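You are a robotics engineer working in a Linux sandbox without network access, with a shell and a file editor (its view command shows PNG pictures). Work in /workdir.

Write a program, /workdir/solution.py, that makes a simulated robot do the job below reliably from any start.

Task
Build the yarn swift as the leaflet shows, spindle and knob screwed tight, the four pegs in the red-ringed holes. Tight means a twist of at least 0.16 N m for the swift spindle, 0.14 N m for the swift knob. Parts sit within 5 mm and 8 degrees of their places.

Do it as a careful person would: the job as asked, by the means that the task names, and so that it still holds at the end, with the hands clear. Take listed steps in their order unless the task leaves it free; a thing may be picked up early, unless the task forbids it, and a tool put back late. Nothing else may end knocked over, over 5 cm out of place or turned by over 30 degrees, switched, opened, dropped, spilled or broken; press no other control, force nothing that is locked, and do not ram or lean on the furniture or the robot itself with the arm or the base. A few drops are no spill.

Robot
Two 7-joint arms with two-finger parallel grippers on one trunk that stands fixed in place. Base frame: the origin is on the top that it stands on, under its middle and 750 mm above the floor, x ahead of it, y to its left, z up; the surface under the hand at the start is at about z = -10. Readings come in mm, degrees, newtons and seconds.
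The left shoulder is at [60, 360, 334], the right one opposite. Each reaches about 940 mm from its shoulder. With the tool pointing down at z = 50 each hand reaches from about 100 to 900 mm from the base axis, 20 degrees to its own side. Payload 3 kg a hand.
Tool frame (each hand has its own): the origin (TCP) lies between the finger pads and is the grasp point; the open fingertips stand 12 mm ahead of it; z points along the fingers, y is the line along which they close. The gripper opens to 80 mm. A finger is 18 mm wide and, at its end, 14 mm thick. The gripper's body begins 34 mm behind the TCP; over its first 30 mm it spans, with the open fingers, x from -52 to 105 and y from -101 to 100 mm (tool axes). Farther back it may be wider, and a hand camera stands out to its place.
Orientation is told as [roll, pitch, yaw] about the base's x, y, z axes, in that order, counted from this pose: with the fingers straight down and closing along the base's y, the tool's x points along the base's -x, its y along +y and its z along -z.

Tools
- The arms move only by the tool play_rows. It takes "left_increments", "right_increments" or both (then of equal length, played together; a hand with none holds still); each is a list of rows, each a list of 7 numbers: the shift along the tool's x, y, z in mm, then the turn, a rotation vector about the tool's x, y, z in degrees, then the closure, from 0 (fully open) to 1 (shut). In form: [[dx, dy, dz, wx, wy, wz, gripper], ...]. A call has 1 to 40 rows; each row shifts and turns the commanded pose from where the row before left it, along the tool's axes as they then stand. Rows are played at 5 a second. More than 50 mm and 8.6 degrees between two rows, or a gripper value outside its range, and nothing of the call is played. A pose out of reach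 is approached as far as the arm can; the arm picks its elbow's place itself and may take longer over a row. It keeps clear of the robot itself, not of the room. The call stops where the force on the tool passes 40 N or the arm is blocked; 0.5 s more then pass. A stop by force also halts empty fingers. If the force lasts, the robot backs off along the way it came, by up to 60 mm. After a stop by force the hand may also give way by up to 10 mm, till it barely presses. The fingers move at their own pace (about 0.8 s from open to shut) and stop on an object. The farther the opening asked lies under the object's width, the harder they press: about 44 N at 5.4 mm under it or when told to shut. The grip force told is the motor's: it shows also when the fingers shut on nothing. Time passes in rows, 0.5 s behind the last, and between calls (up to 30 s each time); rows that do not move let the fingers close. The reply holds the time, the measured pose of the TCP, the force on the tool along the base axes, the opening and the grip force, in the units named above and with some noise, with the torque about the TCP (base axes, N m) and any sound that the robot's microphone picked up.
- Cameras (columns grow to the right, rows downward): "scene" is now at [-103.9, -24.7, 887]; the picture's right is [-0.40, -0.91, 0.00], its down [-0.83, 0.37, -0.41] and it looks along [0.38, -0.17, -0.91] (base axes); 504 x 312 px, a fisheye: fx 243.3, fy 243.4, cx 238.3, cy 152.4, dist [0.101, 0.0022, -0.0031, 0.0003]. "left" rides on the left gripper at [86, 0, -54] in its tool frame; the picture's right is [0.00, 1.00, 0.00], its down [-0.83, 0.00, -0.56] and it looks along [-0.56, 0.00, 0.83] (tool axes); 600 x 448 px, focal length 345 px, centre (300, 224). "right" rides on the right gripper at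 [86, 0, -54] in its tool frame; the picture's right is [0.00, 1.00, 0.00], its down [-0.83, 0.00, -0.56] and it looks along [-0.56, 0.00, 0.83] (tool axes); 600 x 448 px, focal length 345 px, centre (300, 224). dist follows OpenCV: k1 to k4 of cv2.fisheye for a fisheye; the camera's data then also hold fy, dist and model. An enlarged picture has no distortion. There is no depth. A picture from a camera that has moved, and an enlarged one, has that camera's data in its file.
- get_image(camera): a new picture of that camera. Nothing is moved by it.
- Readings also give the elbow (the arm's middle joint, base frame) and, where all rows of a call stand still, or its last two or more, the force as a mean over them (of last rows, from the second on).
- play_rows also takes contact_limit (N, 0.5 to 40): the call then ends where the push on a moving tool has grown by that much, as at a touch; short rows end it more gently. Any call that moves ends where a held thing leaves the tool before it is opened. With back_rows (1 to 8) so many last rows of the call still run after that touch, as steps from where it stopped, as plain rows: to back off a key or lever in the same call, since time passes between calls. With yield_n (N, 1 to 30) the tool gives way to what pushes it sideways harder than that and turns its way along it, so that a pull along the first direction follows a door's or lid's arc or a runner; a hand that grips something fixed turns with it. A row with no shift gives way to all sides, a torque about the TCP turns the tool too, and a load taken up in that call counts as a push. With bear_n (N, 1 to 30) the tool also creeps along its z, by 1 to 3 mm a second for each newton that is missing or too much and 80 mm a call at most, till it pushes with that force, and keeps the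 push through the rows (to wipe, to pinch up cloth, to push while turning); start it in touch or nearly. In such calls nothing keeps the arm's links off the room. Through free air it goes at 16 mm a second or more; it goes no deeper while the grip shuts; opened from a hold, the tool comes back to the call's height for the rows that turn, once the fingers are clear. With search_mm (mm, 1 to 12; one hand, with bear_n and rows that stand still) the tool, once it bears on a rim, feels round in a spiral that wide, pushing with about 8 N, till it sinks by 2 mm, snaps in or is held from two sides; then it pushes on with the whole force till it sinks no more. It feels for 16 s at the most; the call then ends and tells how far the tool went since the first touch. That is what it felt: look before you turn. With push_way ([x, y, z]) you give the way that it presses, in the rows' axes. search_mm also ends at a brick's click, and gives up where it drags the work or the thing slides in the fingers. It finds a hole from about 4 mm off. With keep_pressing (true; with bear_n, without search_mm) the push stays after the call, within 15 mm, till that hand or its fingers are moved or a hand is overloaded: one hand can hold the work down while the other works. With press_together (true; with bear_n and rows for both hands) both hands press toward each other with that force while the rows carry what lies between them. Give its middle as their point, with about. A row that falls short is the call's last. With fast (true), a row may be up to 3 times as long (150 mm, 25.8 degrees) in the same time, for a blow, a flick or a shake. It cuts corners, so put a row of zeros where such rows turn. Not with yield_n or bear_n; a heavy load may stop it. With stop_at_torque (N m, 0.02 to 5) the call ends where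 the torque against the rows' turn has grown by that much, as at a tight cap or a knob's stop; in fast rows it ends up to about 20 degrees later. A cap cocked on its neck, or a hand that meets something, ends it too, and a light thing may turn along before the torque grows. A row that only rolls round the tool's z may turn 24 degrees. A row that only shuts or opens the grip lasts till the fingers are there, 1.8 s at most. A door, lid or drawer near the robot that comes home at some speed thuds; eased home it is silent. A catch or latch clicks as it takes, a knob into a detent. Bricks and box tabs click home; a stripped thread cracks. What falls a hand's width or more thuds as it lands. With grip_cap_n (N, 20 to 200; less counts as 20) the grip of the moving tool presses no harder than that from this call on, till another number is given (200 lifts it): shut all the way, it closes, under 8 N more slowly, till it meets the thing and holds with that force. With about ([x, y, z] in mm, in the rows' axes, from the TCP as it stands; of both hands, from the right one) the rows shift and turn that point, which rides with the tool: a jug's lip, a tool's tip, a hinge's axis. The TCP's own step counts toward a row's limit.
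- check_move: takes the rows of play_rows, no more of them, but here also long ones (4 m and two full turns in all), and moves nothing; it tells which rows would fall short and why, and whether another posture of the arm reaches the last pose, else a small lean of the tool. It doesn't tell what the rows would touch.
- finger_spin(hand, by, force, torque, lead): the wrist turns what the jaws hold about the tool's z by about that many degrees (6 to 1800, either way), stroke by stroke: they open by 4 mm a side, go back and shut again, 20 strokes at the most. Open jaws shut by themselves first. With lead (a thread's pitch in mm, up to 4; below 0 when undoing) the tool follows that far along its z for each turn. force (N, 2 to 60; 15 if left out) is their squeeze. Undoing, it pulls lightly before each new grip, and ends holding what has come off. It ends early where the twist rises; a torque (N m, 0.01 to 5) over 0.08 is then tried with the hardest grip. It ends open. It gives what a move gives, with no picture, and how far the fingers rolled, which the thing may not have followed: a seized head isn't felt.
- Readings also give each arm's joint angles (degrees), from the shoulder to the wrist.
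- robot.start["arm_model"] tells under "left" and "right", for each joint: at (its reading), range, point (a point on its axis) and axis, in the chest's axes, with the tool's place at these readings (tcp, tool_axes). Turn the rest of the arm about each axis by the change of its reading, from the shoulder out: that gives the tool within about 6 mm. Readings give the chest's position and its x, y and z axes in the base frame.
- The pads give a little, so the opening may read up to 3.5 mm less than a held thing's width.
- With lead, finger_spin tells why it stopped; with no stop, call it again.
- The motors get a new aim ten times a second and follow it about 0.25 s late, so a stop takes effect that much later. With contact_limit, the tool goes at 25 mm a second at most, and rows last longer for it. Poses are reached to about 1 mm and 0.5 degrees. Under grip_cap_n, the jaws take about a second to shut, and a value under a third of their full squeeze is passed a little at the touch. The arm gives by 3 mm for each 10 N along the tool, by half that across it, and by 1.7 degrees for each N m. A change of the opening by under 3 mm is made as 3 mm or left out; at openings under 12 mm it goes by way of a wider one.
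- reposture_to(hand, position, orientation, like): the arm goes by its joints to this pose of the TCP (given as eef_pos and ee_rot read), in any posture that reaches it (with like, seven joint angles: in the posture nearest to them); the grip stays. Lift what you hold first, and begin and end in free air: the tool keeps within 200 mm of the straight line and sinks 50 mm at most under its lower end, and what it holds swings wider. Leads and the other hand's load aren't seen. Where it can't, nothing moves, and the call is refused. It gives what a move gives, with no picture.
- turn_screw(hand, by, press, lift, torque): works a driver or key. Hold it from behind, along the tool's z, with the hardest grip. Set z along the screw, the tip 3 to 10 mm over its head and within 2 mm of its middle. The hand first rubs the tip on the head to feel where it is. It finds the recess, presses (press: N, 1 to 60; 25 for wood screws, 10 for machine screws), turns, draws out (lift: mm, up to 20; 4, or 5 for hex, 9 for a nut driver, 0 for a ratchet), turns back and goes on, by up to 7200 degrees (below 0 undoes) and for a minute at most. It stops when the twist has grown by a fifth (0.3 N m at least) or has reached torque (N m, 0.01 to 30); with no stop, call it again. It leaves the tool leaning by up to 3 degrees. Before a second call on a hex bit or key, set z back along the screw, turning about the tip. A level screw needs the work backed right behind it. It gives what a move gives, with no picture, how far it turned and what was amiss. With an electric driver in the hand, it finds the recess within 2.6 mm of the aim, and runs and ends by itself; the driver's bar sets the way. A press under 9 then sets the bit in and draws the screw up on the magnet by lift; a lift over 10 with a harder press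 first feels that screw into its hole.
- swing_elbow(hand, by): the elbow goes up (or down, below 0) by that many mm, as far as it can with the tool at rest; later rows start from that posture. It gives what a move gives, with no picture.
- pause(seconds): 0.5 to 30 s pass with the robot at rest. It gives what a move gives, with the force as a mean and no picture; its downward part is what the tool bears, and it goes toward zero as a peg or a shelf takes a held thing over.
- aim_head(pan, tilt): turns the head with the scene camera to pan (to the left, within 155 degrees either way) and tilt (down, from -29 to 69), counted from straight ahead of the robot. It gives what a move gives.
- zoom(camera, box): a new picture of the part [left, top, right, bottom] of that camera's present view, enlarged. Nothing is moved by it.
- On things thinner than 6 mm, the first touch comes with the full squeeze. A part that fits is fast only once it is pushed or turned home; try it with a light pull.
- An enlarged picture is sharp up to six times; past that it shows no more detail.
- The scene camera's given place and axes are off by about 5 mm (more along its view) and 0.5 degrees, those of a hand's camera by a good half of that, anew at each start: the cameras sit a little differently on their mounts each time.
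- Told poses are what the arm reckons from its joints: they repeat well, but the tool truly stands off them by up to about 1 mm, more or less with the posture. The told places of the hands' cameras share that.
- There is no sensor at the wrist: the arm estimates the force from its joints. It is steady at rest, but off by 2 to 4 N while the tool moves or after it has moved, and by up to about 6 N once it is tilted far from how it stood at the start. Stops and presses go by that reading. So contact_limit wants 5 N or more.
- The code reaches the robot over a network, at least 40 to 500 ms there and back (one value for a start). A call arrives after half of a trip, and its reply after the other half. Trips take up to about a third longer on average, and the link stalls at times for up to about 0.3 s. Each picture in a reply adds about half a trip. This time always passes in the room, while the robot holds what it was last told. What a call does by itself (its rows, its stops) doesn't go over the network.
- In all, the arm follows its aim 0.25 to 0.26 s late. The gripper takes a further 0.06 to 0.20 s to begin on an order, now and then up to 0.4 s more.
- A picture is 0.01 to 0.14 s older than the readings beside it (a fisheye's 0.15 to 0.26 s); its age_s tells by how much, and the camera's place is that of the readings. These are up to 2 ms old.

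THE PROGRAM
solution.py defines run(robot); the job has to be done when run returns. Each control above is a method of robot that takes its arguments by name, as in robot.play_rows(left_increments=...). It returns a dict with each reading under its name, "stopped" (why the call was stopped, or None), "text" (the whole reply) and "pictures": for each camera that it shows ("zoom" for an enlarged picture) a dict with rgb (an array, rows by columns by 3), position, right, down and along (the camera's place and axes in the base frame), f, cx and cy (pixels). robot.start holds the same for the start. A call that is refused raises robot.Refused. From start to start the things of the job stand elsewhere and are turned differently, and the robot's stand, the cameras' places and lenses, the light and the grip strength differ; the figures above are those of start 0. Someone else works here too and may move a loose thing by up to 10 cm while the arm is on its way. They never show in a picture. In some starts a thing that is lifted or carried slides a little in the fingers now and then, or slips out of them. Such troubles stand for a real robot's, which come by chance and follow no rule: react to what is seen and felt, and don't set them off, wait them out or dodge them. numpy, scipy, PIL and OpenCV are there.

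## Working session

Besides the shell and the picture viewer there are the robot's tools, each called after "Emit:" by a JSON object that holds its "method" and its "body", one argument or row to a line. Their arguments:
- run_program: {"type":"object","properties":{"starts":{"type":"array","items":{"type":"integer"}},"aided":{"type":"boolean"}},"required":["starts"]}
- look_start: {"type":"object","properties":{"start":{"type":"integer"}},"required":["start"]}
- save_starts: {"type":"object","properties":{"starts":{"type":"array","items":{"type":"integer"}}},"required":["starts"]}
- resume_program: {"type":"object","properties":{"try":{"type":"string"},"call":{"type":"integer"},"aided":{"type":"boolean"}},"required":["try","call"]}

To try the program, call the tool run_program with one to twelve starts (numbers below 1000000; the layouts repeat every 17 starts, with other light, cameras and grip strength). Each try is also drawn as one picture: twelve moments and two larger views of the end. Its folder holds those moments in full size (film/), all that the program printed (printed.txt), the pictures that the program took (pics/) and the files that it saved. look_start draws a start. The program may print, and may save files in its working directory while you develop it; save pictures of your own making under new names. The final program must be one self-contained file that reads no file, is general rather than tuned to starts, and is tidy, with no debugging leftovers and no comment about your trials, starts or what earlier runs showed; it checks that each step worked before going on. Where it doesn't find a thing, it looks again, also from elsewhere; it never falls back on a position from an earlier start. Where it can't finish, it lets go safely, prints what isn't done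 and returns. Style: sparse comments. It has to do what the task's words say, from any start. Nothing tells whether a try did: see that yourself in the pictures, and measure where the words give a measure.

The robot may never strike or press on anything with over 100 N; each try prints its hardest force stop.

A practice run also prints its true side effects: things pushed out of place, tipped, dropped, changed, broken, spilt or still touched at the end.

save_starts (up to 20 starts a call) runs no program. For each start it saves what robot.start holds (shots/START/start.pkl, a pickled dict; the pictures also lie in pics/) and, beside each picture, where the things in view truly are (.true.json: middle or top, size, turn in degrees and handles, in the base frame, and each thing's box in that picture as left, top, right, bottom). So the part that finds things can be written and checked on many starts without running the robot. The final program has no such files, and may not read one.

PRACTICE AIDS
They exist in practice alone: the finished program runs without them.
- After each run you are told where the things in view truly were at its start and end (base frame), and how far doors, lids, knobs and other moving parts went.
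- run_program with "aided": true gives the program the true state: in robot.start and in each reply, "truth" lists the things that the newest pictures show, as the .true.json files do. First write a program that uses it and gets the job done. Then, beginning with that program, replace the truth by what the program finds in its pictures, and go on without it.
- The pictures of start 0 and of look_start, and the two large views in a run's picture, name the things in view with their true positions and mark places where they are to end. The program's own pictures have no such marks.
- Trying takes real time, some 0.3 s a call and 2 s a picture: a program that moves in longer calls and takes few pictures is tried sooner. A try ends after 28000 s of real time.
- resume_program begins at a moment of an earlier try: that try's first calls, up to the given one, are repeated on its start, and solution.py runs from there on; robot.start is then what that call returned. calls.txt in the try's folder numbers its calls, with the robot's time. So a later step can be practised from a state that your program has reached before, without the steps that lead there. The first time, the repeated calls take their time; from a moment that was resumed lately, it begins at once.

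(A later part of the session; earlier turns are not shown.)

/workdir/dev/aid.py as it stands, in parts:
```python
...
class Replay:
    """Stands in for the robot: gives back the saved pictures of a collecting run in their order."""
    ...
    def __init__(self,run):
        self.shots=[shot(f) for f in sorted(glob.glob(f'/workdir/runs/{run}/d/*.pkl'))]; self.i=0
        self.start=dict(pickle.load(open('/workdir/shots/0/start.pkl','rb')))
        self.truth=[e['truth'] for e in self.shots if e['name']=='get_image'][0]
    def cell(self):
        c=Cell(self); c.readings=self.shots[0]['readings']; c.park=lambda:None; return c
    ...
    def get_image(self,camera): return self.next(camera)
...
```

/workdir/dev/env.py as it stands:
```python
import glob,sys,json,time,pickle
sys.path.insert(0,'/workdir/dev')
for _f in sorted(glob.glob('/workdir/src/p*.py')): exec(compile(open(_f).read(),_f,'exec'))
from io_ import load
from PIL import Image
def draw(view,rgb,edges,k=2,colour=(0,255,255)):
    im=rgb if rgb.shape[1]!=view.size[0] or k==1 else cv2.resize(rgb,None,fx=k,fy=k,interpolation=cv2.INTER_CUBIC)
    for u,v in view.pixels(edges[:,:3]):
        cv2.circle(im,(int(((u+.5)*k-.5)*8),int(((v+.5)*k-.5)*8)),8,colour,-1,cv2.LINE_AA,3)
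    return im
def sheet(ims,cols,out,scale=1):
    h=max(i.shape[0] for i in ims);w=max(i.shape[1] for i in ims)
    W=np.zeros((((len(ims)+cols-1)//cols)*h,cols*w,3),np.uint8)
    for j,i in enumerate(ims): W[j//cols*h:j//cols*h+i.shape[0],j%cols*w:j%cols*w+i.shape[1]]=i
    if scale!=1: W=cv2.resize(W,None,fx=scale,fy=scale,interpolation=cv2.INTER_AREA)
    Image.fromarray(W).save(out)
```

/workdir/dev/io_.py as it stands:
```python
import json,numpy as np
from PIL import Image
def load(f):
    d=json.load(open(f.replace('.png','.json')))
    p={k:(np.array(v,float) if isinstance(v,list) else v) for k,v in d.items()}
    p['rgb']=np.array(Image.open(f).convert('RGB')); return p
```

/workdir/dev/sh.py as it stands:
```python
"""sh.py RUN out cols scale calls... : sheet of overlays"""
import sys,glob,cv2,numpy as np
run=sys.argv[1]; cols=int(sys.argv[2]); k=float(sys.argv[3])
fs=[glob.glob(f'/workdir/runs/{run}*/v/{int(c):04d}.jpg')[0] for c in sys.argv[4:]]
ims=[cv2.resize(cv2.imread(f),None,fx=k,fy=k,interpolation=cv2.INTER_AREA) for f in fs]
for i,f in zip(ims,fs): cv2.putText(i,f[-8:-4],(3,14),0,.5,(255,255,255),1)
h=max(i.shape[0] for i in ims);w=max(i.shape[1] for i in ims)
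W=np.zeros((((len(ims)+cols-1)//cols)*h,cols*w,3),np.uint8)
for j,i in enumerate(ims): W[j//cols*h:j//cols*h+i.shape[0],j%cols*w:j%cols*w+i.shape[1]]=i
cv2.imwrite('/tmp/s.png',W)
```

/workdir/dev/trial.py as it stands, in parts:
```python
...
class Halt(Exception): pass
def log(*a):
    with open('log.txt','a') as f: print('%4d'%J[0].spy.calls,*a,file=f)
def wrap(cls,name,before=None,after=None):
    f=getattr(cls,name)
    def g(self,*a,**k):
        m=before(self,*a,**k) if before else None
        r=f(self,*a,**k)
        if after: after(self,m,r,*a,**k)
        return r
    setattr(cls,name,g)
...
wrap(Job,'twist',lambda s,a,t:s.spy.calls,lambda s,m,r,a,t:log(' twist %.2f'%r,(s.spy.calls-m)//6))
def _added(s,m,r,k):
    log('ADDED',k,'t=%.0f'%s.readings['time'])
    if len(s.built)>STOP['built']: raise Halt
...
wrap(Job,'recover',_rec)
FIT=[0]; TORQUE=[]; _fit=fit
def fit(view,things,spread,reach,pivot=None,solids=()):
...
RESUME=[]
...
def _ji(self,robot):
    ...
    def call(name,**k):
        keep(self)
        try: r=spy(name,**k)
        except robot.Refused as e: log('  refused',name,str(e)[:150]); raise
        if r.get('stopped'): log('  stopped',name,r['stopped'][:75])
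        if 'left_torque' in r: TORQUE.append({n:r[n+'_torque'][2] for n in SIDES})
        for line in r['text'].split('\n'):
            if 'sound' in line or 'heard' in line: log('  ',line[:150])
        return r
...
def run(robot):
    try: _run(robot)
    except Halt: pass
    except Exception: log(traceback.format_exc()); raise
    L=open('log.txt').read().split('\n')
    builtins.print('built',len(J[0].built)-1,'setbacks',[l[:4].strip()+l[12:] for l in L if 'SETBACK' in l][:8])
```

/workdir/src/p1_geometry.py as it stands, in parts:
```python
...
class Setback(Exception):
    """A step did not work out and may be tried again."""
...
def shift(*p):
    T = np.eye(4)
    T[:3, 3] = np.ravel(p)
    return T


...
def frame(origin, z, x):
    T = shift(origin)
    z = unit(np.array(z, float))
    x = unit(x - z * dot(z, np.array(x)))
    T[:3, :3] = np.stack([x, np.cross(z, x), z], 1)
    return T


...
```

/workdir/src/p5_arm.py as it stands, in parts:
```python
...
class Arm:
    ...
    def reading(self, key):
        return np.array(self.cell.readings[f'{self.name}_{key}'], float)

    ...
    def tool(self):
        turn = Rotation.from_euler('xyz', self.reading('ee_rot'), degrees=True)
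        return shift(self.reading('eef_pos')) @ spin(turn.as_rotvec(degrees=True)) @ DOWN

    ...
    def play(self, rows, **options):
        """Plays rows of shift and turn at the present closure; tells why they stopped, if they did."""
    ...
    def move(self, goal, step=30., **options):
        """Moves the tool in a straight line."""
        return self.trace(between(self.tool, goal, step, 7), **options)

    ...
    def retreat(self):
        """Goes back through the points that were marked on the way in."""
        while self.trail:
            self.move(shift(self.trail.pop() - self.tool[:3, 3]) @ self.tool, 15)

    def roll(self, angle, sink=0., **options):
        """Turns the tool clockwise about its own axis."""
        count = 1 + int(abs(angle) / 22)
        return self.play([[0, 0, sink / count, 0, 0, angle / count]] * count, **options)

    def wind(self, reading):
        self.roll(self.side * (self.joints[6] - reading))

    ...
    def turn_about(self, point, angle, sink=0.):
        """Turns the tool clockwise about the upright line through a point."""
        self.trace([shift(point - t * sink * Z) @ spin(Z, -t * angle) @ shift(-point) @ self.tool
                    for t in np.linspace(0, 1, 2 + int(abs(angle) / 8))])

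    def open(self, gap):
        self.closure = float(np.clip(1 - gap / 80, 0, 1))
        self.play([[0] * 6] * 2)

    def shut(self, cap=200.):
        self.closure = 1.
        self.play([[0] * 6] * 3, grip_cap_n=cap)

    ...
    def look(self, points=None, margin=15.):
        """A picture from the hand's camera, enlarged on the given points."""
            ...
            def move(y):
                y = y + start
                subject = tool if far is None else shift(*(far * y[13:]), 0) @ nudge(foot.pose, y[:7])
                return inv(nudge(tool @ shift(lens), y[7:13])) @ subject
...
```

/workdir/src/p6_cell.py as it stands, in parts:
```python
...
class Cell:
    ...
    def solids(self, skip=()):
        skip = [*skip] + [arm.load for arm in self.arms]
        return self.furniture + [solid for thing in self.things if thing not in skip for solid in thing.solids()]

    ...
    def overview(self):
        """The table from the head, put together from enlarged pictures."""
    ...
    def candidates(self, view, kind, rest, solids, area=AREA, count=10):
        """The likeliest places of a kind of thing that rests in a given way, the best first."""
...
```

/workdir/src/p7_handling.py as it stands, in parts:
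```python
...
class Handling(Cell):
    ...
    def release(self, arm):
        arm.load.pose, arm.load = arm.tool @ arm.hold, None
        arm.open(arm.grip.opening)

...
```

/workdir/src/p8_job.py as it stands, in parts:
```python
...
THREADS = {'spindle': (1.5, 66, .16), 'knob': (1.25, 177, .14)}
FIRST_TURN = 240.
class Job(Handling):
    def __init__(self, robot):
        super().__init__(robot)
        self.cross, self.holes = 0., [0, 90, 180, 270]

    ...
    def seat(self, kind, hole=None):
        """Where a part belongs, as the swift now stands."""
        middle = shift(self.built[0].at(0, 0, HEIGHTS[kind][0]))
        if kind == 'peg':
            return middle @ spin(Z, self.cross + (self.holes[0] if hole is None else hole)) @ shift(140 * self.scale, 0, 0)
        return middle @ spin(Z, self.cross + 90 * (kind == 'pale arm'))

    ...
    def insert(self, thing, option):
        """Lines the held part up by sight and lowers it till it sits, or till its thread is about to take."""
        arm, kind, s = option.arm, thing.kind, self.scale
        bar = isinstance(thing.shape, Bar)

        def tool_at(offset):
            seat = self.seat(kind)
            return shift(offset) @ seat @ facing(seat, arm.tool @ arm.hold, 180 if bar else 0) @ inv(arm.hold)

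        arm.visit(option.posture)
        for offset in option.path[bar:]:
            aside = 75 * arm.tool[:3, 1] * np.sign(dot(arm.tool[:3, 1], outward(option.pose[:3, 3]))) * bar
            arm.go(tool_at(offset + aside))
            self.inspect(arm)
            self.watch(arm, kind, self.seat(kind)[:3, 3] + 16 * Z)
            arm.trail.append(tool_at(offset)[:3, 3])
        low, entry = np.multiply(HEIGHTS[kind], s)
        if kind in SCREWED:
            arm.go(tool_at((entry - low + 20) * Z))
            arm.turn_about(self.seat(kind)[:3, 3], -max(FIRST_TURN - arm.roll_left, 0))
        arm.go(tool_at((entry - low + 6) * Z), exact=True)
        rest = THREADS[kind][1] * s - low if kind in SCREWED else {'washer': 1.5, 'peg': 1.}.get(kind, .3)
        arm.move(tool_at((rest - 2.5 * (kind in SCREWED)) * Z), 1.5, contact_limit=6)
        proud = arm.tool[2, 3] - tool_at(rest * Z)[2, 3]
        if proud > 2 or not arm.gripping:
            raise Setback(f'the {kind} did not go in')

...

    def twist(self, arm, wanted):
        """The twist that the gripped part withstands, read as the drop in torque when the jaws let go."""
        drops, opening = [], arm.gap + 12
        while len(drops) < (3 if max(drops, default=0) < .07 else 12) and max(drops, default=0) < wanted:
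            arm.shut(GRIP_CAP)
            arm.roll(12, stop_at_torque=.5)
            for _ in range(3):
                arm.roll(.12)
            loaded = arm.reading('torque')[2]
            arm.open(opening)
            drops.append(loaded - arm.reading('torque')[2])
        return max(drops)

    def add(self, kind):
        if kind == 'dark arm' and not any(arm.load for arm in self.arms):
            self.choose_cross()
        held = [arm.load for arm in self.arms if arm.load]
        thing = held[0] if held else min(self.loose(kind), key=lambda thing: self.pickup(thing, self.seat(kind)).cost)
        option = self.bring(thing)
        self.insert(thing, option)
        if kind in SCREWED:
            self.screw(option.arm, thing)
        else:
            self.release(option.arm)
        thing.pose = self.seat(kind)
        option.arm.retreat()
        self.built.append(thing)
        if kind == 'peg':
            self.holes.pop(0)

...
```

```bash
cd /workdir && python - <<'E'
s=open('src/p8_job.py').read()
a=s.index("        rest = THREADS[kind][1] * s - low if"); b=s.index("    def twist(")
s=s[:a]+'''        rest = THREADS[kind][1] * s - low if kind in SCREWED else {'washer': 1.5, 'peg': 10 * s}.get(kind, .3)
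        arm.move(tool_at((rest - 2.5 * (kind in SCREWED)) * Z), 1.5, contact_limit=6)
        if arm.tool[2, 3] - tool_at(rest * Z)[2, 3] > 2 or not arm.gripping:
            raise Setback(f'the {kind} did not go in')
        if kind == 'peg':
            # The cross tips as far as its play allows before the peg slides home.
            arm.move(tool_at(-17 * s * Z), 1.5, contact_limit=15)
            arm.move(tool_at(-4 * Z), 2)
        if kind in SCREWED:
            arm.turn_about(self.seat(kind)[:3, 3], FIRST_TURN, THREADS[kind][0] * FIRST_TURN / 360)
            pressed = arm.tool
            arm.move(shift(0, 0, 3) @ pressed, .6)
            if arm.tool[2, 3] - pressed[2, 3] > 2.3:
                raise Setback(f'the thread of the {kind} did not take')
            self.thread_left = rest - THREADS[kind][0] * FIRST_TURN / 360
        self.release(arm)
        thing.pose = self.seat(kind)

    def screw(self, arm, kind):
        """Turns a part down its thread, until the fingers slip on it with more than the twist asked for."""
        s, axis = self.scale, self.seat(kind)[:3, 3]
        pitch, _, twist = THREADS[kind]
        height, width = (125 * s - 33, 36 * s) if kind == 'spindle' else (26 * s, 32 * s)
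        for _ in range(16):
            arm.open(width + 12)
            arm.wind(STROKE[arm.side][0])
            arm.go(frame(axis + (max(self.thread_left, 0) + height) * Z, -Z, arm.tool[:3, 0]), 8, exact=True)
            if self.thread_left < -.2 and self.twist(arm, twist + .04) > twist:
                self.thread_left = None
                return arm.open(width + 20)
            arm.shut(GRIP_CAP)
            stroke = arm.roll_left
            arm.roll(stroke, np.clip(self.thread_left, 0, pitch * stroke / 360), stop_at_torque=.45)
            self.thread_left -= pitch * (stroke - arm.roll_left) / 360
        raise Setback(f'the {kind} did not get tight')

'''+s[b:]
s=s.replace("drops, opening = [], arm.gap + 12","drops, opening = [], arm.gap")
s=s.replace("self.cross, self.holes = 0., [0, 90, 180, 270]","self.cross, self.holes, self.thread_left = 0., [0, 90, 180, 270], None")
a=s.index("        self.insert(thing, option)\n"); b=s.index("        self.built.append(thing)")
s=s[:a]+'''        self.insert(thing, option)
        if kind in SCREWED:
            self.screw(option.arm, kind)
        option.arm.retreat()
        self.check(option.arm, thing)
'''+s[b:]
s=s.replace("    def add(self, kind):",'''    def check(self, arm, thing):
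        """Sees whether a part has stayed in its seat."""
        arm.open(80)
        view = arm.look(thing.spine, 40)

    def add(self, kind):''')
open('src/p8_job.py','w').write(s)

s=open('dev/trial.py').read()
s=s.replace("        if 'left_torque' in r: TORQUE.append({n:r[n+'_torque'][2] for n in SIDES})\n",
"""        for a in self.arms:
            if a.load and a.closure==1 and abs(a.gap-GAP.get(a.name,0))>1.2: log('  GAP',a.name,a.load.kind,GAP.get(a.name),a.gap,name,a.tool[:3,3])
            GAP[a.name]=a.gap
""").replace("TORQUE=[]","GAP={}")
s=s.replace("def _added","wrap(Job,'check',None,lambda s,m,r,a,t:log(' check',r))\ndef _added")
s=s.replace("""    L=open('log.txt')""","""    try: verdict(robot)
    except Exception as e: builtins.print('no verdict',repr(e)[:50])
    L=open('log.txt')""")
s+='''def verdict(robot):
    T=robot.get_image(camera='scene').get('truth'); j=J[0]
    if not T or len(j.built)<10: return
    foot=[t for t in T if 'foot' in t['name']][0]; z0=foot['foot_top_z'][0]; out=[]
    for key,h in (('spindle',118.5),('brass',143.3),('dark',156.3),('pale',156.3),('knob',187.3),('skein',209.3)):
        for t in T:
            if key in t['name']: out.append('%s %.0f/%.0f/%d'%(key[:2],norm(np.subtract(t['centre'],foot['centre'])[:2])-(key=='skein')*140*j.scale,t['centre'][2]-z0-h*j.scale,t['tilt']))
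    log('VERDICT',*out)
'''
open('dev/trial.py','w').write(s)
E
cat > solution.py <<'E'
exec(open('/workdir/dev/trial.py').read())
STOP['setbacks']=4
E
```

```text
(no output)
```

Emit:
{"method": "run_program", "body": {
  "starts": [119,120,121,122,123,124,125,126],
  "aided": true
}}

```text
start 119: the program ran to its end; ended at 466 s after 192 calls; force stops 0; side effects: swift spindle is still touched; picture: runs/034_start119/film.png
truly, at the start (base frame, mm): limestone swift foot middle [281.0, -1.0, 27.0], turned 4.0 degrees; brass washer middle [466.0, -21.0, 18.0], turned -75.0 degrees; dark swift arm middle [333.0, 203.0, 2.0], turned 3.0 degrees; pale swift arm middle [383.0, 384.0, 2.0], turned 3.0 degrees; skein peg middle [278.0, -253.0, 57.0], turned -102.0 degrees; skein peg middle [267.0, -305.0, 57.0], turned -102.0 degrees; skein peg middle [255.0, -357.0, 57.0], turned -102.0 degrees; skein peg middle [244.0, -408.0, 57.0], turned -102.0 degrees; swift spindle middle [38.0, -211.0, 9.0], turned 63.0 degrees; swift knob middle [448.0, -295.0, 9.0], turned 8.0 degrees; washer block middle [466.0, -21.0, 7.0], turned -75.0 degrees; leaflet middle [663.0, -336.0, 127.0], turned -100.0 degrees; peg block middle [261.0, -331.0, 1.0], turned -102.0 degrees
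truly, at the end (base frame, mm): limestone swift foot middle [281.0, -1.0, 27.0], turned 4.0 degrees; brass washer middle [466.0, -21.0, 18.0], turned -75.0 degrees; dark swift arm middle [333.0, 203.0, 2.0], turned 3.0 degrees; pale swift arm middle [383.0, 384.0, 2.0], turned 3.0 degrees; skein peg middle [278.0, -253.0, 57.0], turned -102.0 degrees; skein peg middle [267.0, -305.0, 57.0], turned -102.0 degrees; skein peg middle [255.0, -357.0, 57.0], turned -102.0 degrees; skein peg middle [244.0, -408.0, 57.0], turned -102.0 degrees; swift spindle middle [330.0, -21.0, 427.0], turned 89.0 degrees; swift knob middle [448.0, -295.0, 9.0], turned 8.0 degrees; washer block middle [466.0, -21.0, 7.0], turned -75.0 degrees
built 0 setbacks ['151 the spindle is not seen in the other hand', '161 the spindle is not seen in the other hand', '171 the spindle is not seen in the other hand', '181 the spindle is not seen in the other hand', '191 the spindle is not seen in the other hand']

start 120: the program ran to its end; ended at 736 s after 333 calls; force stops 0; side effects: swift spindle is still touched; picture: runs/034_start120/film.png
truly, at the start (base frame, mm): limestone swift foot middle [408.0, 264.0, 25.0], turned 91.0 degrees; brass washer middle [413.0, 108.0, 17.0], turned -70.0 degrees; dark swift arm middle [335.0, 427.0, 3.0], turned 13.0 degrees; pale swift arm middle [185.0, 520.0, 3.0], turned 0.0 degrees; skein peg middle [141.0, -7.0, 51.0], turned -86.0 degrees; skein peg middle [145.0, -53.0, 51.0], turned -86.0 degrees; skein peg middle [148.0, -100.0, 51.0], turned -86.0 degrees; skein peg middle [152.0, -146.0, 51.0], turned -86.0 degrees; swift spindle middle [387.0, -139.0, 10.0], turned 60.0 degrees; swift knob middle [234.0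, 188.0, 10.0], turned 67.0 degrees; leaflet middle [658.0, 146.0, 119.0], turned -82.0 degrees; washer block middle [413.0, 108.0, 8.0], turned -70.0 degrees
truly, at the end (base frame, mm): limestone swift foot middle [410.0, 265.0, 126.0], turned 59.0 degrees; brass washer middle [413.0, 108.0, 17.0], turned -70.0 degrees; dark swift arm middle [335.0, 427.0, 3.0], turned 13.0 degrees; pale swift arm middle [185.0, 520.0, 3.0], turned 0.0 degrees; skein peg middle [141.0, -7.0, 51.0], turned -86.0 degrees; skein peg middle [145.0, -53.0, 51.0], turned -86.0 degrees; skein peg middle [148.0, -100.0, 51.0], turned -86.0 degrees; skein peg middle [152.0, -146.0, 51.0], turned -86.0 degrees; swift spindle middle [410.0, 265.0, 204.0], turned 135.0 degrees; swift knob middle [234.0, 188.0, 10.0], turned 67.0 degrees; washer block middle [413.0, 108.0, 8.0], turned -70.0 degrees; leaflet middle [658.0, 146.0, 119.0], turned -82.0 degrees
built 0 setbacks ['294 the spindle did not get tight', '320 the swift is not where it was', '324 the swift is not where it was', '328 the swift is not where it was', '332 the swift is not where it was']

start 121: the program did not end by itself; ended at 55 s after 32 calls; force stops 0; side effects: none; picture: runs/034_start121/film.png
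truly, at the start (base frame, mm): limestone swift foot middle [361.0, 22.0, 30.0], turned 120.0 degrees; brass washer middle [178.0, -97.0, 21.0], turned -131.0 degrees; dark swift arm middle [410.0, 174.0, 6.0], turned -40.0 degrees; pale swift arm middle [429.0, 383.0, 6.0], turned 169.0 degrees; skein peg middle [69.0, -130.0, 58.0], turned -136.0 degrees; skein peg middle [34.0, -165.0, 58.0], turned -136.0 degrees; skein peg middle [-2.0, -200.0, 58.0], turned -136.0 degrees; skein peg middle [-37.0, -234.0, 58.0], turned -136.0 degrees; swift spindle middle [165.0, 43.0, 13.0], turned -135.0 degrees; swift knob middle [129.0, -208.0, 13.0], turned -165.0 degrees; leaflet middle [289.0, -413.0, 136.0], turned -124.0 degrees; washer block middle [178.0, -97.0, 11.0], turned -131.0 degrees
truly, at the end (base frame, mm): limestone swift foot middle [361.0, 22.0, 30.0], turned 120.0 degrees; brass washer middle [178.0, -97.0, 21.0], turned -131.0 degrees; dark swift arm middle [410.0, 174.0, 6.0], turned -40.0 degrees; pale swift arm middle [429.0, 383.0, 6.0], turned 169.0 degrees; skein peg middle [69.0, -130.0, 58.0], turned -136.0 degrees; skein peg middle [34.0, -165.0, 58.0], turned -136.0 degrees; skein peg middle [-2.0, -200.0, 58.0], turned -136.0 degrees; skein peg middle [-37.0, -234.0, 58.0], turned -136.0 degrees; swift spindle middle [165.0, 43.0, 13.0], turned -135.0 degrees; swift knob middle [129.0, -208.0, 13.0], turned -165.0 degrees; washer block middle [178.0, -97.0, 11.0], turned -131.0 degrees; peg block middle [16.0, -182.0, 6.0], turned -136.0 degrees; leaflet middle [289.0, -413.0, 136.0], turned -124.0 degrees

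start 122: the program did not end by itself; ended at 15 s after 17 calls; force stops 0; side effects: none; picture: runs/034_start122/film.png
truly, at the start (base frame, mm): limestone swift foot middle [357.0, 127.0, 28.0], turned 87.0 degrees; brass washer middle [272.0, -65.0, 20.0], turned -77.0 degrees; dark swift arm middle [319.0, 285.0, 6.0], turned -174.0 degrees; pale swift arm middle [368.0, 454.0, 6.0], turned 175.0 degrees; skein peg middle [90.0, -72.0, 54.0], turned -57.0 degrees; skein peg middle [116.0, -111.0, 54.0], turned -57.0 degrees; skein peg middle [141.0, -150.0, 54.0], turned -57.0 degrees; skein peg middle [167.0, -189.0, 54.0], turned -57.0 degrees; swift spindle middle [382.0, -141.0, 12.0], turned -79.0 degrees; swift knob middle [281.0, -147.0, 12.0], turned 67.0 degrees; leaflet middle [671.0, -177.0, 122.0], turned -104.0 degrees; washer block middle [272.0, -65.0, 10.0], turned -77.0 degrees
truly, at the end (base frame, mm): limestone swift foot middle [357.0, 127.0, 28.0], turned 87.0 degrees; brass washer middle [272.0, -65.0, 20.0], turned -77.0 degrees; dark swift arm middle [319.0, 285.0, 6.0], turned -174.0 degrees; pale swift arm middle [368.0, 454.0, 6.0], turned 175.0 degrees; skein peg middle [90.0, -72.0, 54.0], turned -57.0 degrees; skein peg middle [116.0, -111.0, 54.0], turned -57.0 degrees; skein peg middle [141.0, -150.0, 54.0], turned -57.0 degrees; skein peg middle [167.0, -189.0, 54.0], turned -57.0 degrees; swift spindle middle [382.0, -141.0, 12.0], turned -79.0 degrees; swift knob middle [281.0, -147.0, 12.0], turned 67.0 degrees

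start 123: the program ran to its end; ended at 795 s after 360 calls; force stops 0; side effects: none; picture: runs/034_start123/film.png
truly, at the start (base frame, mm): limestone swift foot middle [198.0, 162.0, 32.0], turned 159.0 degrees; brass washer middle [432.0, 9.0, 23.0], turned -58.0 degrees; dark swift arm middle [354.0, 406.0, 7.0], turned 173.0 degrees; pale swift arm middle [479.0, 548.0, 7.0], turned -177.0 degrees; skein peg middle [264.0, -20.0, 63.0], turned -85.0 degrees; skein peg middle [268.0, -74.0, 63.0], turned -85.0 degrees; skein peg middle [273.0, -128.0, 63.0], turned -85.0 degrees; skein peg middle [278.0, -182.0, 63.0], turned -85.0 degrees; swift spindle middle [405.0, -155.0, 14.0], turned -107.0 degrees; swift knob middle [188.0, -2.0, 14.0], turned -47.0 degrees; leaflet middle [688.0, -143.0, 126.0], turned -78.0 degrees; washer block middle [432.0, 9.0, 12.0], turned -58.0 degrees
truly, at the end (base frame, mm): limestone swift foot middle [198.0, 161.0, 32.0], turned 157.0 degrees; brass washer middle [199.0, 161.0, 150.0], turned -177.0 degrees; dark swift arm middle [198.0, 161.0, 164.0], turned 75.0 degrees; pale swift arm middle [198.0, 161.0, 164.0], turned 164.0 degrees; skein peg middle [264.0, -20.0, 63.0], turned -85.0 degrees; skein peg middle [268.0, -74.0, 63.0], turned -85.0 degrees; skein peg middle [273.0, -128.0, 63.0], turned -85.0 degrees; skein peg middle [278.0, -182.0, 63.0], turned -85.0 degrees; swift spindle middle [198.0, 161.0, 123.0], turned -134.0 degrees; swift knob middle [188.0, -2.0, 14.0], turned -47.0 degrees; washer block middle [432.0, 9.0, 12.0], turned -58.0 degrees; peg block middle [271.0, -101.0, 6.0], turned -85.0 degrees
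built 4 setbacks ['325 the pale arm did not go in', '335 the pale arm did not go in', '345 the pale arm did not go in', '359 the knob cannot be reached', '359 the knob cannot be reached']

start 124: the program ran to its end; ended at 312 s after 131 calls; force stops 0; side effects: none; picture: runs/034_start124/film.png
truly, at the start (base frame, mm): limestone swift foot middle [386.0, 263.0, 30.0], turned -108.0 degrees; brass washer middle [450.0, 87.0, 21.0], turned -113.0 degrees; dark swift arm middle [333.0, 411.0, 5.0], turned 5.0 degrees; pale swift arm middle [383.0, 562.0, 5.0], turned 20.0 degrees; skein peg middle [160.0, 39.0, 59.0], turned -104.0 degrees; skein peg middle [147.0, -11.0, 59.0], turned -104.0 degrees; skein peg middle [135.0, -61.0, 59.0], turned -104.0 degrees; skein peg middle [122.0, -111.0, 59.0], turned -104.0 degrees; swift spindle middle [438.0, -66.0, 13.0], turned 91.0 degrees; swift knob middle [241.0, 192.0, 13.0], turned -5.0 degrees; leaflet middle [664.0, 66.0, 122.0], turned -79.0 degrees; washer block middle [450.0, 87.0, 11.0], turned -113.0 degrees
truly, at the end (base frame, mm): limestone swift foot middle [386.0, 263.0, 30.0], turned -108.0 degrees; brass washer middle [450.0, 87.0, 21.0], turned -113.0 degrees; dark swift arm middle [333.0, 411.0, 5.0], turned 5.0 degrees; pale swift arm middle [383.0, 562.0, 5.0], turned 20.0 degrees; skein peg middle [160.0, 39.0, 59.0], turned -104.0 degrees; skein peg middle [147.0, -11.0, 59.0], turned -104.0 degrees; skein peg middle [135.0, -61.0, 59.0], turned -104.0 degrees; skein peg middle [122.0, -111.0, 59.0], turned -104.0 degrees; swift spindle middle [438.0, -66.0, 13.0], turned 91.0 degrees; swift knob middle [241.0, 192.0, 13.0], turned -5.0 degrees
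built 0 setbacks ['130 no free way for the right arm', '130 no free way for the right arm', '130 no free way for the right arm', '130 no free way for the right arm', '130 no free way for the right arm']

start 125: the program ran to its end; ended at 801 s after 338 calls; force stops 0; side effects: swift spindle is still touched; picture: runs/034_start125/film.png
truly, at the start (base frame, mm): limestone swift foot middle [259.0, -221.0, 28.0], turned 83.0 degrees; brass washer middle [385.0, -436.0, 20.0], turned -90.0 degrees; dark swift arm middle [359.0, -64.0, 5.0], turned 8.0 degrees; pale swift arm middle [251.0, 56.0, 5.0], turned -167.0 degrees; swift spindle middle [453.0, -250.0, 12.0], turned 175.0 degrees; swift knob middle [448.0, -554.0, 12.0], turned -109.0 degrees; washer block middle [385.0, -436.0, 10.0], turned -90.0 degrees; leaflet middle [721.0, -360.0, 133.0], turned -81.0 degrees
truly, at the end (base frame, mm): limestone swift foot middle [258.0, -221.0, 129.0], turned 82.0 degrees; dark swift arm middle [359.0, -64.0, 5.0], turned 8.0 degrees; pale swift arm middle [251.0, 56.0, 5.0], turned -167.0 degrees; skein peg middle [277.0, -528.0, 56.0], turned -119.0 degrees; swift spindle middle [258.0, -220.0, 212.0], turned -11.0 degrees; swift knob middle [448.0, -554.0, 12.0], turned -109.0 degrees; peg block middle [241.0, -593.0, 4.0], turned -119.0 degrees
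built 0 setbacks ['303 the spindle did not get tight', '325 the swift is not where it was', '329 the swift is not where it was', '333 the swift is not where it was', '337 the swift is not where it was']

start 126: the program ran to its end; ended at 1024 s after 436 calls; force stops 0; side effects: none; picture: runs/034_start126/film.png
truly, at the start (base frame, mm): limestone swift foot middle [171.0, 53.0, 30.0], turned 6.0 degrees; brass washer middle [440.0, 65.0, 21.0], turned -124.0 degrees; dark swift arm middle [420.0, 254.0, 5.0], turned -4.0 degrees; pale swift arm middle [405.0, 406.0, 5.0], turned 22.0 degrees; skein peg middle [214.0, -151.0, 60.0], turned -96.0 degrees; skein peg middle [208.0, -204.0, 60.0], turned -96.0 degrees; skein peg middle [202.0, -256.0, 60.0], turned -96.0 degrees; skein peg middle [196.0, -308.0, 60.0], turned -96.0 degrees; swift spindle middle [440.0, -122.0, 12.0], turned -88.0 degrees; swift knob middle [442.0, -262.0, 12.0], turned -101.0 degrees; leaflet middle [626.0, -53.0, 120.0], turned -81.0 degrees; washer block middle [440.0, 65.0, 10.0], turned -124.0 degrees; peg block middle [205.0, -230.0, 4.0], turned -96.0 degrees
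truly, at the end (base frame, mm): limestone swift foot middle [171.0, 53.0, 30.0], turned 6.0 degrees; brass washer middle [440.0, 65.0, 21.0], turned -124.0 degrees; dark swift arm middle [420.0, 254.0, 5.0], turned -4.0 degrees; pale swift arm middle [405.0, 406.0, 5.0], turned 22.0 degrees; skein peg middle [214.0, -151.0, 60.0], turned -96.0 degrees; skein peg middle [208.0, -204.0, 60.0], turned -96.0 degrees; skein peg middle [202.0, -256.0, 60.0], turned -96.0 degrees; skein peg middle [196.0, -308.0, 60.0], turned -96.0 degrees; swift spindle middle [171.0, 53.0, 125.0], turned -79.0 degrees; swift knob middle [442.0, -262.0, 12.0], turned -101.0 degrees
built 0 setbacks ['210 the right hand did not get through', '217 the spindle is gone', '285 no free way for the right arm', '354 no free way for the right arm', '435 no free way for the left arm']
```

```bash
cd /workdir; for s in 121 122; do echo == $s; tail -7 runs/034_start$s/log.txt | cut -c1-200; tail -3 runs/034_start$s/printed.txt; done; for s in 120 125 126 123; do echo == $s; grep -v " track\| cal " runs/034_start$s/log.txt | cut -c1-130 | head -44; done
```

```text
== 121
== 122
== 120
  59 orient -7.2 0.926 [409.6 263.9  -7.2] [array([-1.6, -0.7, -1.1, -1.1,  0.3,  0.3]), array([ 2.7,  0.7, -5. ,  1.9,  5. ,  2.1
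 129 take spindle left cost 129 tilt 0 [  0.   0. 170.] [ 55.  18.  -0. 118.  -0.  43. -65.]
 142  gap 32.5 of 33.3 39.5 [ 0.7 -0.5  1.6]
 144 hand_over left
 160  gap 10.9 of 11.1 39.2 [0.  0.  1.5]
 165 insert spindle right cost 4 [  0.   0. 100.] [ 60.  35.   1.  82.  -0.  63. -59.]
 169  inspect spindle 0.71 [-0.2  0.3  0.9  0.1  0.2 -0. ] gap 10.9
 170  watch 0.78 [0.2 0.  0. ] -0.0
 172  inspect spindle 0.72 [ 0.3 -0.3  0.4 -0.1 -0.1  0. ] gap 10.9
 173  watch 0.79 [-0.1  0.2  0. ] -0.0
 179   stopped play_rows stopped in row 10 (right hand): the force on the tool changed by as much as
 182  lowered [0.  0.3 9.8] [ 0.2 -0.3  0.4]
 231   stopped play_rows stopped in row 9 (right hand): the torque grew by the amount asked; the com
 238   stopped play_rows stopped in row 3 (right hand): the torque grew by the amount asked; the com
 245   stopped play_rows stopped in row 3 (right hand): the torque grew by the amount asked; the com
 252   stopped play_rows stopped in row 3 (right hand): the torque grew by the amount asked; the com
 259   stopped play_rows stopped in row 3 (right hand): the torque grew by the amount asked; the com
 266   stopped play_rows stopped in row 5 (right hand): the torque grew by the amount asked; the com
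 273   stopped play_rows stopped in row 3 (right hand): the torque grew by the amount asked; the com
 280   stopped play_rows stopped in row 3 (right hand): the torque grew by the amount asked; the com
 287   stopped play_rows stopped in row 3 (right hand): the torque grew by the amount asked; the com
 294   stopped play_rows stopped in row 3 (right hand): the torque grew by the amount asked; the com
 294 SETBACK the spindle did not get tight
 297 take spindle left cost 2 tilt 0 [  0.   0. 170.] [ 14. -32.   1. 153.   1.  58. -15.]
 314  gap 11.1 of 11.1 38.5 [ 0.3 -1.   1. ]
 316 insert spindle left cost 2 [  0.   0. 100.] [ 14. -25.   1. 159.   1.  46. -15.]
 319  inspect spindle 0.68 [ 0.8 -0.   0.3 -0.   0.   0. ] gap 11.1
 320 SETBACK the swift is not where it was
 320 insert spindle left cost 2 [  0.   0. 100.] [ 14. -25.   1. 159.   1.  46.  75.]
 323  inspect spindle 0.68 [-0.  -0.3  0.3  0.1  0.  -0. ] gap 11.1
 324 SETBACK the swift is not where it was
 324 insert spindle left cost 2 [  0.   0. 100.] [  15.  -25.    1.  159.    1.   46. -165.]
 327  inspect spindle 0.76 [-0.1  0.3  0.  -0.1  0.   0. ] gap 10.9
 328 SETBACK the swift is not where it was
 328 insert spindle left cost 2 [  0.   0. 100.] [ 15. -25.   1. 159.   1.  46. -45.]
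 331  inspect spindle 0.66 [ 0.   0.  -0.2  0.  -0.   0. ] gap 10.9
 332 SETBACK the swift is not where it was
== 125
  58 orient -6.4 0.993 [ 258.6 -221.    -6.4] [array([ 0.6, -0.9,  3.3,  1. , -0.9,  0.5]), array([ 3.8, -2.9, -5.8,  0.3, -1.6,  
 137 take spindle right cost 134 tilt 0 [  0.   0. 170.] [ 18. -12.  -1. 157.  -0.  34.  22.]
 151  gap 34.9 of 35.7 39.0 [0.6 0.5 2.8]
 153 hand_over right
 169  gap 11.8 of 11.9 38.6 [ 3.9 -3.3  2.5]
 174 insert spindle left cost 4 [  0.   0. 100.] [ 71.  16.  -0. 110.   0.  54.  41.]
 178  inspect spindle 0.73 [ 0.2 -0.3  0.1 -0.1 -0.1 -0. ] gap 11.7
 179  watch 0.78 [ 0.1  0.2 -0. ] 0.0
 181  inspect spindle 0.74 [-0.2 -0.1 -0.4  0.   0.1 -0. ] gap 11.7
 182  watch 0.80 [ 0.1 -0.2  0. ] -0.0
 188   stopped play_rows stopped in row 10 (left hand): the force on the tool changed by as much as 
 191  lowered [-0.2  0.5  7. ] [ 0.3 -1.6  1.6]
 233   stopped play_rows stopped in row 13 (left hand): the torque grew by the amount asked; the com
 240   stopped play_rows stopped in row 2 (left hand): the torque grew by the amount asked; the comm
 247   stopped play_rows stopped in row 3 (left hand): the torque grew by the amount asked; the comm
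 254   stopped play_rows stopped in row 3 (left hand): the torque grew by the amount asked; the comm
 261   stopped play_rows stopped in row 4 (left hand): the torque grew by the amount asked; the comm
 268   stopped play_rows stopped in row 2 (left hand): the torque grew by the amount asked; the comm
 275   stopped play_rows stopped in row 3 (left hand): the torque grew by the amount asked; the comm
 282   stopped play_rows stopped in row 3 (left hand): the torque grew by the amount asked; the comm
 289   stopped play_rows stopped in row 3 (left hand): the torque grew by the amount asked; the comm
 296   stopped play_rows stopped in row 3 (left hand): the torque grew by the amount asked; the comm
 303   stopped play_rows stopped in row 3 (left hand): the torque grew by the amount asked; the comm
 303 SETBACK the spindle did not get tight
 306 take spindle left cost 6 tilt 0 [  0.   0. 170.] [ 71.  12.  -0. 105.   0.  63.  41.]
 319  gap 11.8 of 11.9 39.2 [ 0.8 -0.2  2.4]
 321 insert spindle left cost 4 [  0.   0. 100.] [ 71.  16.  -0. 110.   0.  54.  41.]
 324  inspect spindle 0.65 [ 0.2 -0.3  0.  -0.1 -0.1 -0. ] gap 11.8
 325 SETBACK the swift is not where it was
 325 insert spindle left cost 4 [  0.   0. 100.] [ 71.  16.   0. 110.   0.  54. -19.]
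 328  inspect spindle 0.65 [ 0.4 -0.1  0.5 -0.   0.1 -0. ] gap 11.8
 329 SETBACK the swift is not where it was
 329 insert spindle left cost 4 [  0.   0. 100.] [ 71.  16.  -0. 110.   0.  54. -49.]
 332  inspect spindle 0.68 [-0.3  0.2 -0.  -0.   0.1  0. ] gap 11.8
 333 SETBACK the swift is not where it was
 333 insert spindle left cost 4 [  0.   0. 100.] [ 71.  16.   0. 110.   0.  54.  41.]
 336  inspect spindle 0.66 [ 0.2 -0.1 -0.1 -0.  -0.1 -0. ] gap 11.8
 337 SETBACK the swift is not where it was
== 126
  58 orient -6.7 1.052 [171.2  53.3  -6.7] [array([ 3.7, -0.6,  1.3,  0. ,  5.5, -1. ]), array([ 0.6,  1.8,  4. , -1.1, -0.3,  1.1
 123 take spindle left cost 143 tilt 15 [  0.   0. 170.] [ 57.  33.  -2.  93.  -7.  68. -29.]
 136  gap 37.4 of 37.9 30.0 [ 1.1 -1.1 -2.7]
 138 hand_over left
 154  gap 12.5 of 12.6 30.1 [ 1.2  0.4 -2.9]
 159 insert spindle right cost 5 [  0.   0. 100.] [ 76. -15.  -1. 147.  -0.  48.  15.]
 163  inspect spindle 0.69 [ 0.1 -0.2 -0.3 -0.   0.4  0. ] gap 12.5
 164  watch 0.76 [ 0.2 -0.1  0. ] 0.0
 166  inspect spindle 0.65 [ 0.3  0.1  0.2 -0.   0.1  0. ] gap 12.5
 167  watch 0.78 [-0.1  0.1  0. ] -0.0
 173   stopped play_rows stopped in row 8 (right hand): the force on the tool changed by as much as 
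 176  lowered [-0.1 -0.1 10.3] [-1.1 -1.2 -1.4]
 209   stopped play_rows stopped in row 2 (right hand): the force on the tool changed by as much as 
 210 SETBACK the right hand did not get through
 212 take spindle right cost 7 tilt 0 [  0.   0. 170.] [ 76. -20.  -1. 141.  -0.  60.  15.]
 217 SETBACK the spindle is gone
 285 SETBACK no free way for the right arm
 354 SETBACK no free way for the right arm
 435 SETBACK no free way for the left arm
== 123
  58 orient -5.8 1.083 [198.8 162.2  -5.8] [array([-3.4, -2.2,  4.6,  0.3, -0.6, -0.5]), array([-0.5,  2.9, -2.6,  3.3,  2.2, -3.7
 104 take spindle left cost 150 tilt 15 [  0.   0. 170.] [ 82.  24. -28. 114.  36.  40. 103.]
 117  gap 38.4 of 39.0 22.6 [-0.7 -2.3  0.9]
 119 hand_over left
 135  gap 12.9 of 13.0 22.5 [-0.8  2.1  2.2]
 140 insert spindle right cost 5 [  0.   0. 100.] [  76.    3.   -0.  125.    0.   52. -135.]
 143  inspect spindle 0.74 [ 0.3 -0.3  0.6 -0.1  0.1  0. ] gap 12.9
 144  watch 0.72 [ 0.1  0.4 -0.1] 0.0
 146  inspect spindle 0.75 [ 0.1  0.2  0.3  0.  -0.   0. ] gap 12.9
 147  watch 0.69 [-0.  -0.2 -0.1] 0.0
 153   stopped play_rows stopped in row 10 (right hand): the force on the tool changed by as much as
 156  lowered [-0.2 -0.5  6.5] [3.2 1.8 3.8]
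 230  twist 0.28 1
 235  check None
 235 ADDED spindle t=489
 235 take washer right cost 3 tilt 0 [  0.   0. 170.] [ 44.   7.   0. 131.  -0.  42.  75.]
 248  gap 60.0 of 60.7 23.2 [-0.6  3.   1.7]
 250 insert washer right cost 2 [  0.   0. 100.] [  75.    4.   -0.  126.    0.   51. -135.]
 253  inspect washer 0.86 [-0.6 -0.2  0.2 -0.1 -0.1 -0. ] gap 60.0
 254  watch 0.76 [ 0.2 -0.6 -0. ] 0.0
 256  inspect washer 0.86 [-0.1  0.1 -0.4 -0.  -0.  -0. ] gap 60.0
 257  watch 0.73 [-0.3 -0.2 -0. ] 0.0
 262  lowered [0.1 0.1 1. ] [0.3 2.9 3. ]
 266  check None
 266 ADDED washer t=558
 266 cross 75
 266 take dark arm left cost 34 tilt 15 [  0.   0. 170.] [ -7. -12.   2. 155.  -4.  52. -10.]
 283  gap 32.4 of 32.5 22.9 [-0.1 -1.6  1.1]
 285 insert dark arm left cost 22 [  0.   0. 100.] [ 67. -38.   1. 162.  -9.  68. -33.]
 290  inspect dark arm 0.71 [-0.1 -0.1  0.3  0.2 -0.6 -0.1] gap 32.4
 291  watch 0.67 [-0.5 -0.2  0. ] -0.0
 296  lowered [-0.5 -0.1  0.8] [ 0.1 -0.1  1.3]
 299  check None
 299 ADDED dark arm t=656
 299 take pale arm left cost 30 tilt 15 [  0.   0. 170.] [-19.  12.  -1. 124.  -5.  58. -15.]
 313  gap 32.4 of 32.5 23.0 [ 0.8 -1.6  1.3]
 315 insert pale arm left cost 18 [  0.   0. 100.] [ 45. -36.  -1. 161.   7.  69.  26.]
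 320  inspect pale arm 0.82 [-0.2  0.   0.4 -0.  -0.3  0. ] gap 32.4
 321  watch 0.60 [-0.1 -0.6  0. ] -0.4
 325   stopped play_rows stopped in row 31 (left hand): the force on the tool changed by as much as 
 325 SETBACK the pale arm did not go in
 326 insert pale arm left cost 17 [  0.   0. 100.] [ 46. -36.  -2. 161.   7.  69.  26.]
 330  inspect pale arm 0.82 [ 0.3 -0.   0.4  0.  -0.1  0. ] gap 32.4
 331  watch 0.56 [-0.6 -0.1  0. ] 0.1tail: cannot open 'runs/034_start121/log.txt' for reading: No such file or directory
tail: cannot open 'runs/034_start122/log.txt' for reading: No such file or directory
```

```bash
cd /workdir && ls -l --time-style=full-iso runs/034_start*/s/0001.pkl runs/034_start*/calls.txt | awk '{print $7,$9}' | cut -c1-8,19-; ls -l --time-style=full-iso runs/034_start122/s/0016.pkl; ls runs/034_start122; cat runs/034_start122/printed.txt; free -m; dmesg 2>/dev/null | tail -3; python dev/sh.py 034_start119 2 .7 151 161;  tail -3 runs/034_start124/log.txt; grep -B3 -m1 SETB runs/034_start124/log.txt
```

```text
00:00:00 runs/034_start119/calls.txt
09:03:05 runs/034_start119/s/0001.pkl
00:00:00 runs/034_start120/calls.txt
09:03:03 runs/034_start120/s/0001.pkl
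00:00:00 runs/034_start121/calls.txt
09:03:05 runs/034_start121/s/0001.pkl
00:00:00 runs/034_start122/calls.txt
09:03:31 runs/034_start122/s/0001.pkl
00:00:00 runs/034_start123/calls.txt
09:03:34 runs/034_start123/s/0001.pkl
00:00:00 runs/034_start124/calls.txt
09:02:59 runs/034_start124/s/0001.pkl
00:00:00 runs/034_start125/calls.txt
09:03:36 runs/034_start125/s/0001.pkl
00:00:00 runs/034_start126/calls.txt
09:03:36 runs/034_start126/s/0001.pkl
-rw-r--r-- 1 agent agent 5622 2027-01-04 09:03:49.358065182 +0000 runs/034_start122/s/0016.pkl
calls.txt
d
film
film.png
pics
printed.txt
s
solution.py
v
               total        used        free      shared  buff/cache   available
Mem:            3984         357        3469          13         381        3626
Swap:              0           0           0
 130 SETBACK no free way for the right arm
 130 SETBACK no free way for the right arm
 130 SETBACK no free way for the right arm
 121  track r peg in block False 0.50>0.50 [ 181.5 -570.7   67.1] [0. 0. 0.]
 125  track r peg in block False 0.48>0.48 [ 196.5 -576.5   67.1] [0. 0. 0.]
 130  track r peg False 0.49>0.49 [ -84.2 -675.     3.9] [0. 0. 0.]
 130 SETBACK no free way for the right arm
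```

View /tmp/s.png

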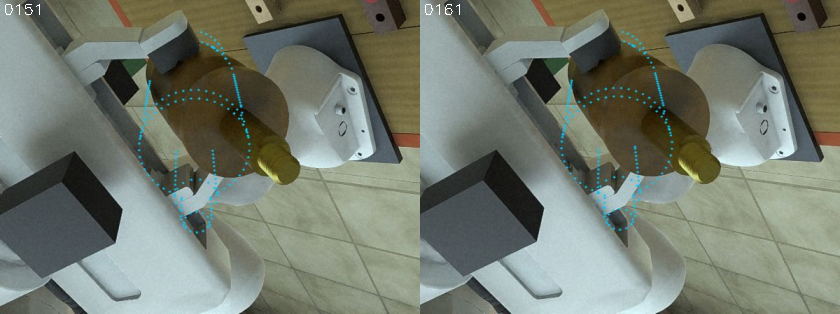

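```bash
cd /workdir && cat > /tmp/m.py <<'E'
import resource
M=lambda t: print(t,resource.getrusage(0).ru_maxrss//1024,'MB %.1fs'%time.process_time())
exec(open('/workdir/dev/env.py').read()); exec(open('/workdir/dev/aid.py').read())
M('import')
Replay.__init__.__defaults__=None
r=Replay('034_start122'); c=r.cell(); M('replay')
v=c.overview(); M('overview')
for kind in ('leaflet','foot'):
    g=c.candidates(v,kind,RESTS[kind][0],c.solids()); c.things+=g[:1]; M(kind)
c.built=c.things[-1:]; c.scale=.932
for kind in ('spindle','washer','dark arm','knob','peg'):
  for rest in RESTS[kind]:
    g=c.candidates(v,kind,rest,c.solids()); M((kind,[round(x.score,2) for x in g[:4]],len(v.blurs),len(v.fields)))
E
python /tmp/m.py | sed 's/np.float64//g'
cat > solution.py <<'E'
exec(open('/workdir/dev/trial.py').read())
RESUME[:]=['034_start123',324]
def run(robot):
    j=Job(robot); a=j.arms[0]; h=j.seat('pale arm')[:3,3]
    def show(tag):
        T=j.call('get_image',camera='left')['truth']
        print(tag,(a.tool@a.hold)[:3,3]-h,a.reading('wrist_force'),[(t['tilt'],t['yaw'],t['centre'][2]) for t in T if ' arm' in t['name']])
    show('0')
    a.move(shift(0,0,-30)@a.tool,2); show('in')
    for i in range(11):
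        r=a.move(shift(0,0,-2)@a.tool,1); a.play([[0]*6]*2); show(str(r)[:4])
        if a.reading('wrist_force')[2]>14: break
    a.open(55); show('open')
E
```

```text
import 86 MB 0.6s
replay 96 MB 0.6s
overview 144 MB 0.7s
leaflet 544 MB 6.2s
foot 667 MB 10.3s
('spindle', [(0.36)], 22, 5) 742 MB 18.2s
('spindle', [], 22, 6) 763 MB 19.8s
('washer', [(0.57)], 22, 6) 763 MB 21.1s
('washer', [(0.45)], 22, 6) 763 MB 21.9s
('dark arm', [(0.78), (0.78), (0.65), (0.65)], 22, 6) 763 MB 23.8s
('dark arm', [(0.43)], 22, 6) 763 MB 28.9s
('dark arm', [(0.76), (0.73), (0.73), (0.71)], 22, 6) 763 MB 33.3s
('knob', [(0.5)], 22, 6) 763 MB 33.9s
('knob', [(0.44), (0.38)], 22, 6) 763 MB 36.9s
('peg', [(0.66), (0.66), (0.62), (0.57)], 22, 6) 763 MB 38.4s
('peg', [(0.47), (0.46), (0.45), (0.39)], 22, 6) 763 MB 46.3s
```

Emit:
{"method": "resume_program", "body": {
  "try": "034_start123",
  "call": 324,
  "aided": true
}}

```text
start 123: the program ran to its end; ended at 743 s after 41 calls; force stops 0; side effects: none; picture: runs/035_start123/film.png
truly, at the start (base frame, mm): limestone swift foot middle [198.0, 162.0, 32.0], turned 159.0 degrees; brass washer middle [432.0, 9.0, 23.0], turned -58.0 degrees; dark swift arm middle [354.0, 406.0, 7.0], turned 173.0 degrees; pale swift arm middle [479.0, 548.0, 7.0], turned -177.0 degrees; skein peg middle [264.0, -20.0, 63.0], turned -85.0 degrees; skein peg middle [268.0, -74.0, 63.0], turned -85.0 degrees; skein peg middle [273.0, -128.0, 63.0], turned -85.0 degrees; skein peg middle [278.0, -182.0, 63.0], turned -85.0 degrees; swift spindle middle [405.0, -155.0, 14.0], turned -107.0 degrees; swift knob middle [188.0, -2.0, 14.0], turned -47.0 degrees; leaflet middle [688.0, -143.0, 126.0], turned -78.0 degrees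; washer block middle [432.0, 9.0, 12.0], turned -58.0 degrees
truly, at the end (base frame, mm): limestone swift foot middle [198.0, 161.0, 32.0], turned 157.0 degrees; brass washer middle [198.0, 161.0, 150.0], turned -177.0 degrees; dark swift arm middle [198.0, 160.0, 164.0], turned 74.0 degrees; pale swift arm middle [198.0, 160.0, 164.0], turned 164.0 degrees; skein peg middle [264.0, -20.0, 63.0], turned -85.0 degrees; skein peg middle [268.0, -74.0, 63.0], turned -85.0 degrees; skein peg middle [273.0, -128.0, 63.0], turned -85.0 degrees; skein peg middle [278.0, -182.0, 63.0], turned -85.0 degrees; swift spindle middle [198.0, 161.0, 123.0], turned -134.0 degrees; swift knob middle [188.0, -2.0, 14.0], turned -47.0 degrees; washer block middle [432.0, 9.0, 12.0], turned -58.0 degrees; peg block middle [271.0, -101.0, 6.0], turned -85.0 degrees
0 [ 0.1 -0.5 44.9] [-0.3 -0.9 -1.1] [(0, 75.0, 164.0), (0, 164.0, 208.0)]
in [-0.3 -0.6 15.5] [ 1.5 -0.1 -1.6] [(0, 75.0, 164.0), (0, 164.0, 179.0)]
None [-0.2 -0.6 12.9] [ 1.3 -1.8 -0.4] [(0, 75.0, 164.0), (0, 164.0, 176.0)]
None [-0.2 -0.3 12.2] [ 1.9 -0.8  1.5] [(0, 75.0, 164.0), (0, 164.0, 175.0)]
None [-0.3 -0.3  8.9] [ 0.3 -1.5 -1.1] [(0, 75.0, 164.0), (0, 164.0, 172.0)]
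None [-0.6 -0.1  6.7] [ 1.1  0.  -0.3] [(0, 75.0, 164.0), (0, 164.0, 170.0)]
None [-0.3 -0.   5.1] [ 1.3 -1.2  1.1] [(0, 75.0, 164.0), (0, 164.0, 169.0)]
None [-0.2 -0.1  2.5] [ 0.4 -0.8  0.4] [(0, 75.0, 164.0), (0, 164.0, 166.0)]
None [-0.4 -0.3  0.9] [ 1.  -0.2 -0.7] [(0, 75.0, 164.0), (0, 164.0, 164.0)]
None [-0.1 -0.3  0.5] [0.1 0.  3.9] [(0, 75.0, 164.0), (0, 164.0, 164.0)]
None [ 0.4 -0.3  0.4] [-0.5  0.6  9.5] [(1, 75.0, 164.0), (1, 164.0, 164.0)]
None [ 0.7 -0.4 -0.5] [ 1.7  2.7 11.4] [(2, 74.0, 164.0), (2, 164.0, 164.0)]
None [ 0.7 -0.4 -1. ] [ 0.   4.4 17. ] [(3, 74.0, 164.0), (3, 164.0, 164.0)]
open [ 1.  -0.6 -1.1] [ 0.6 -0.8  1.3] [(0, 74.0, 164.0), (0, 164.0, 164.0)]
```

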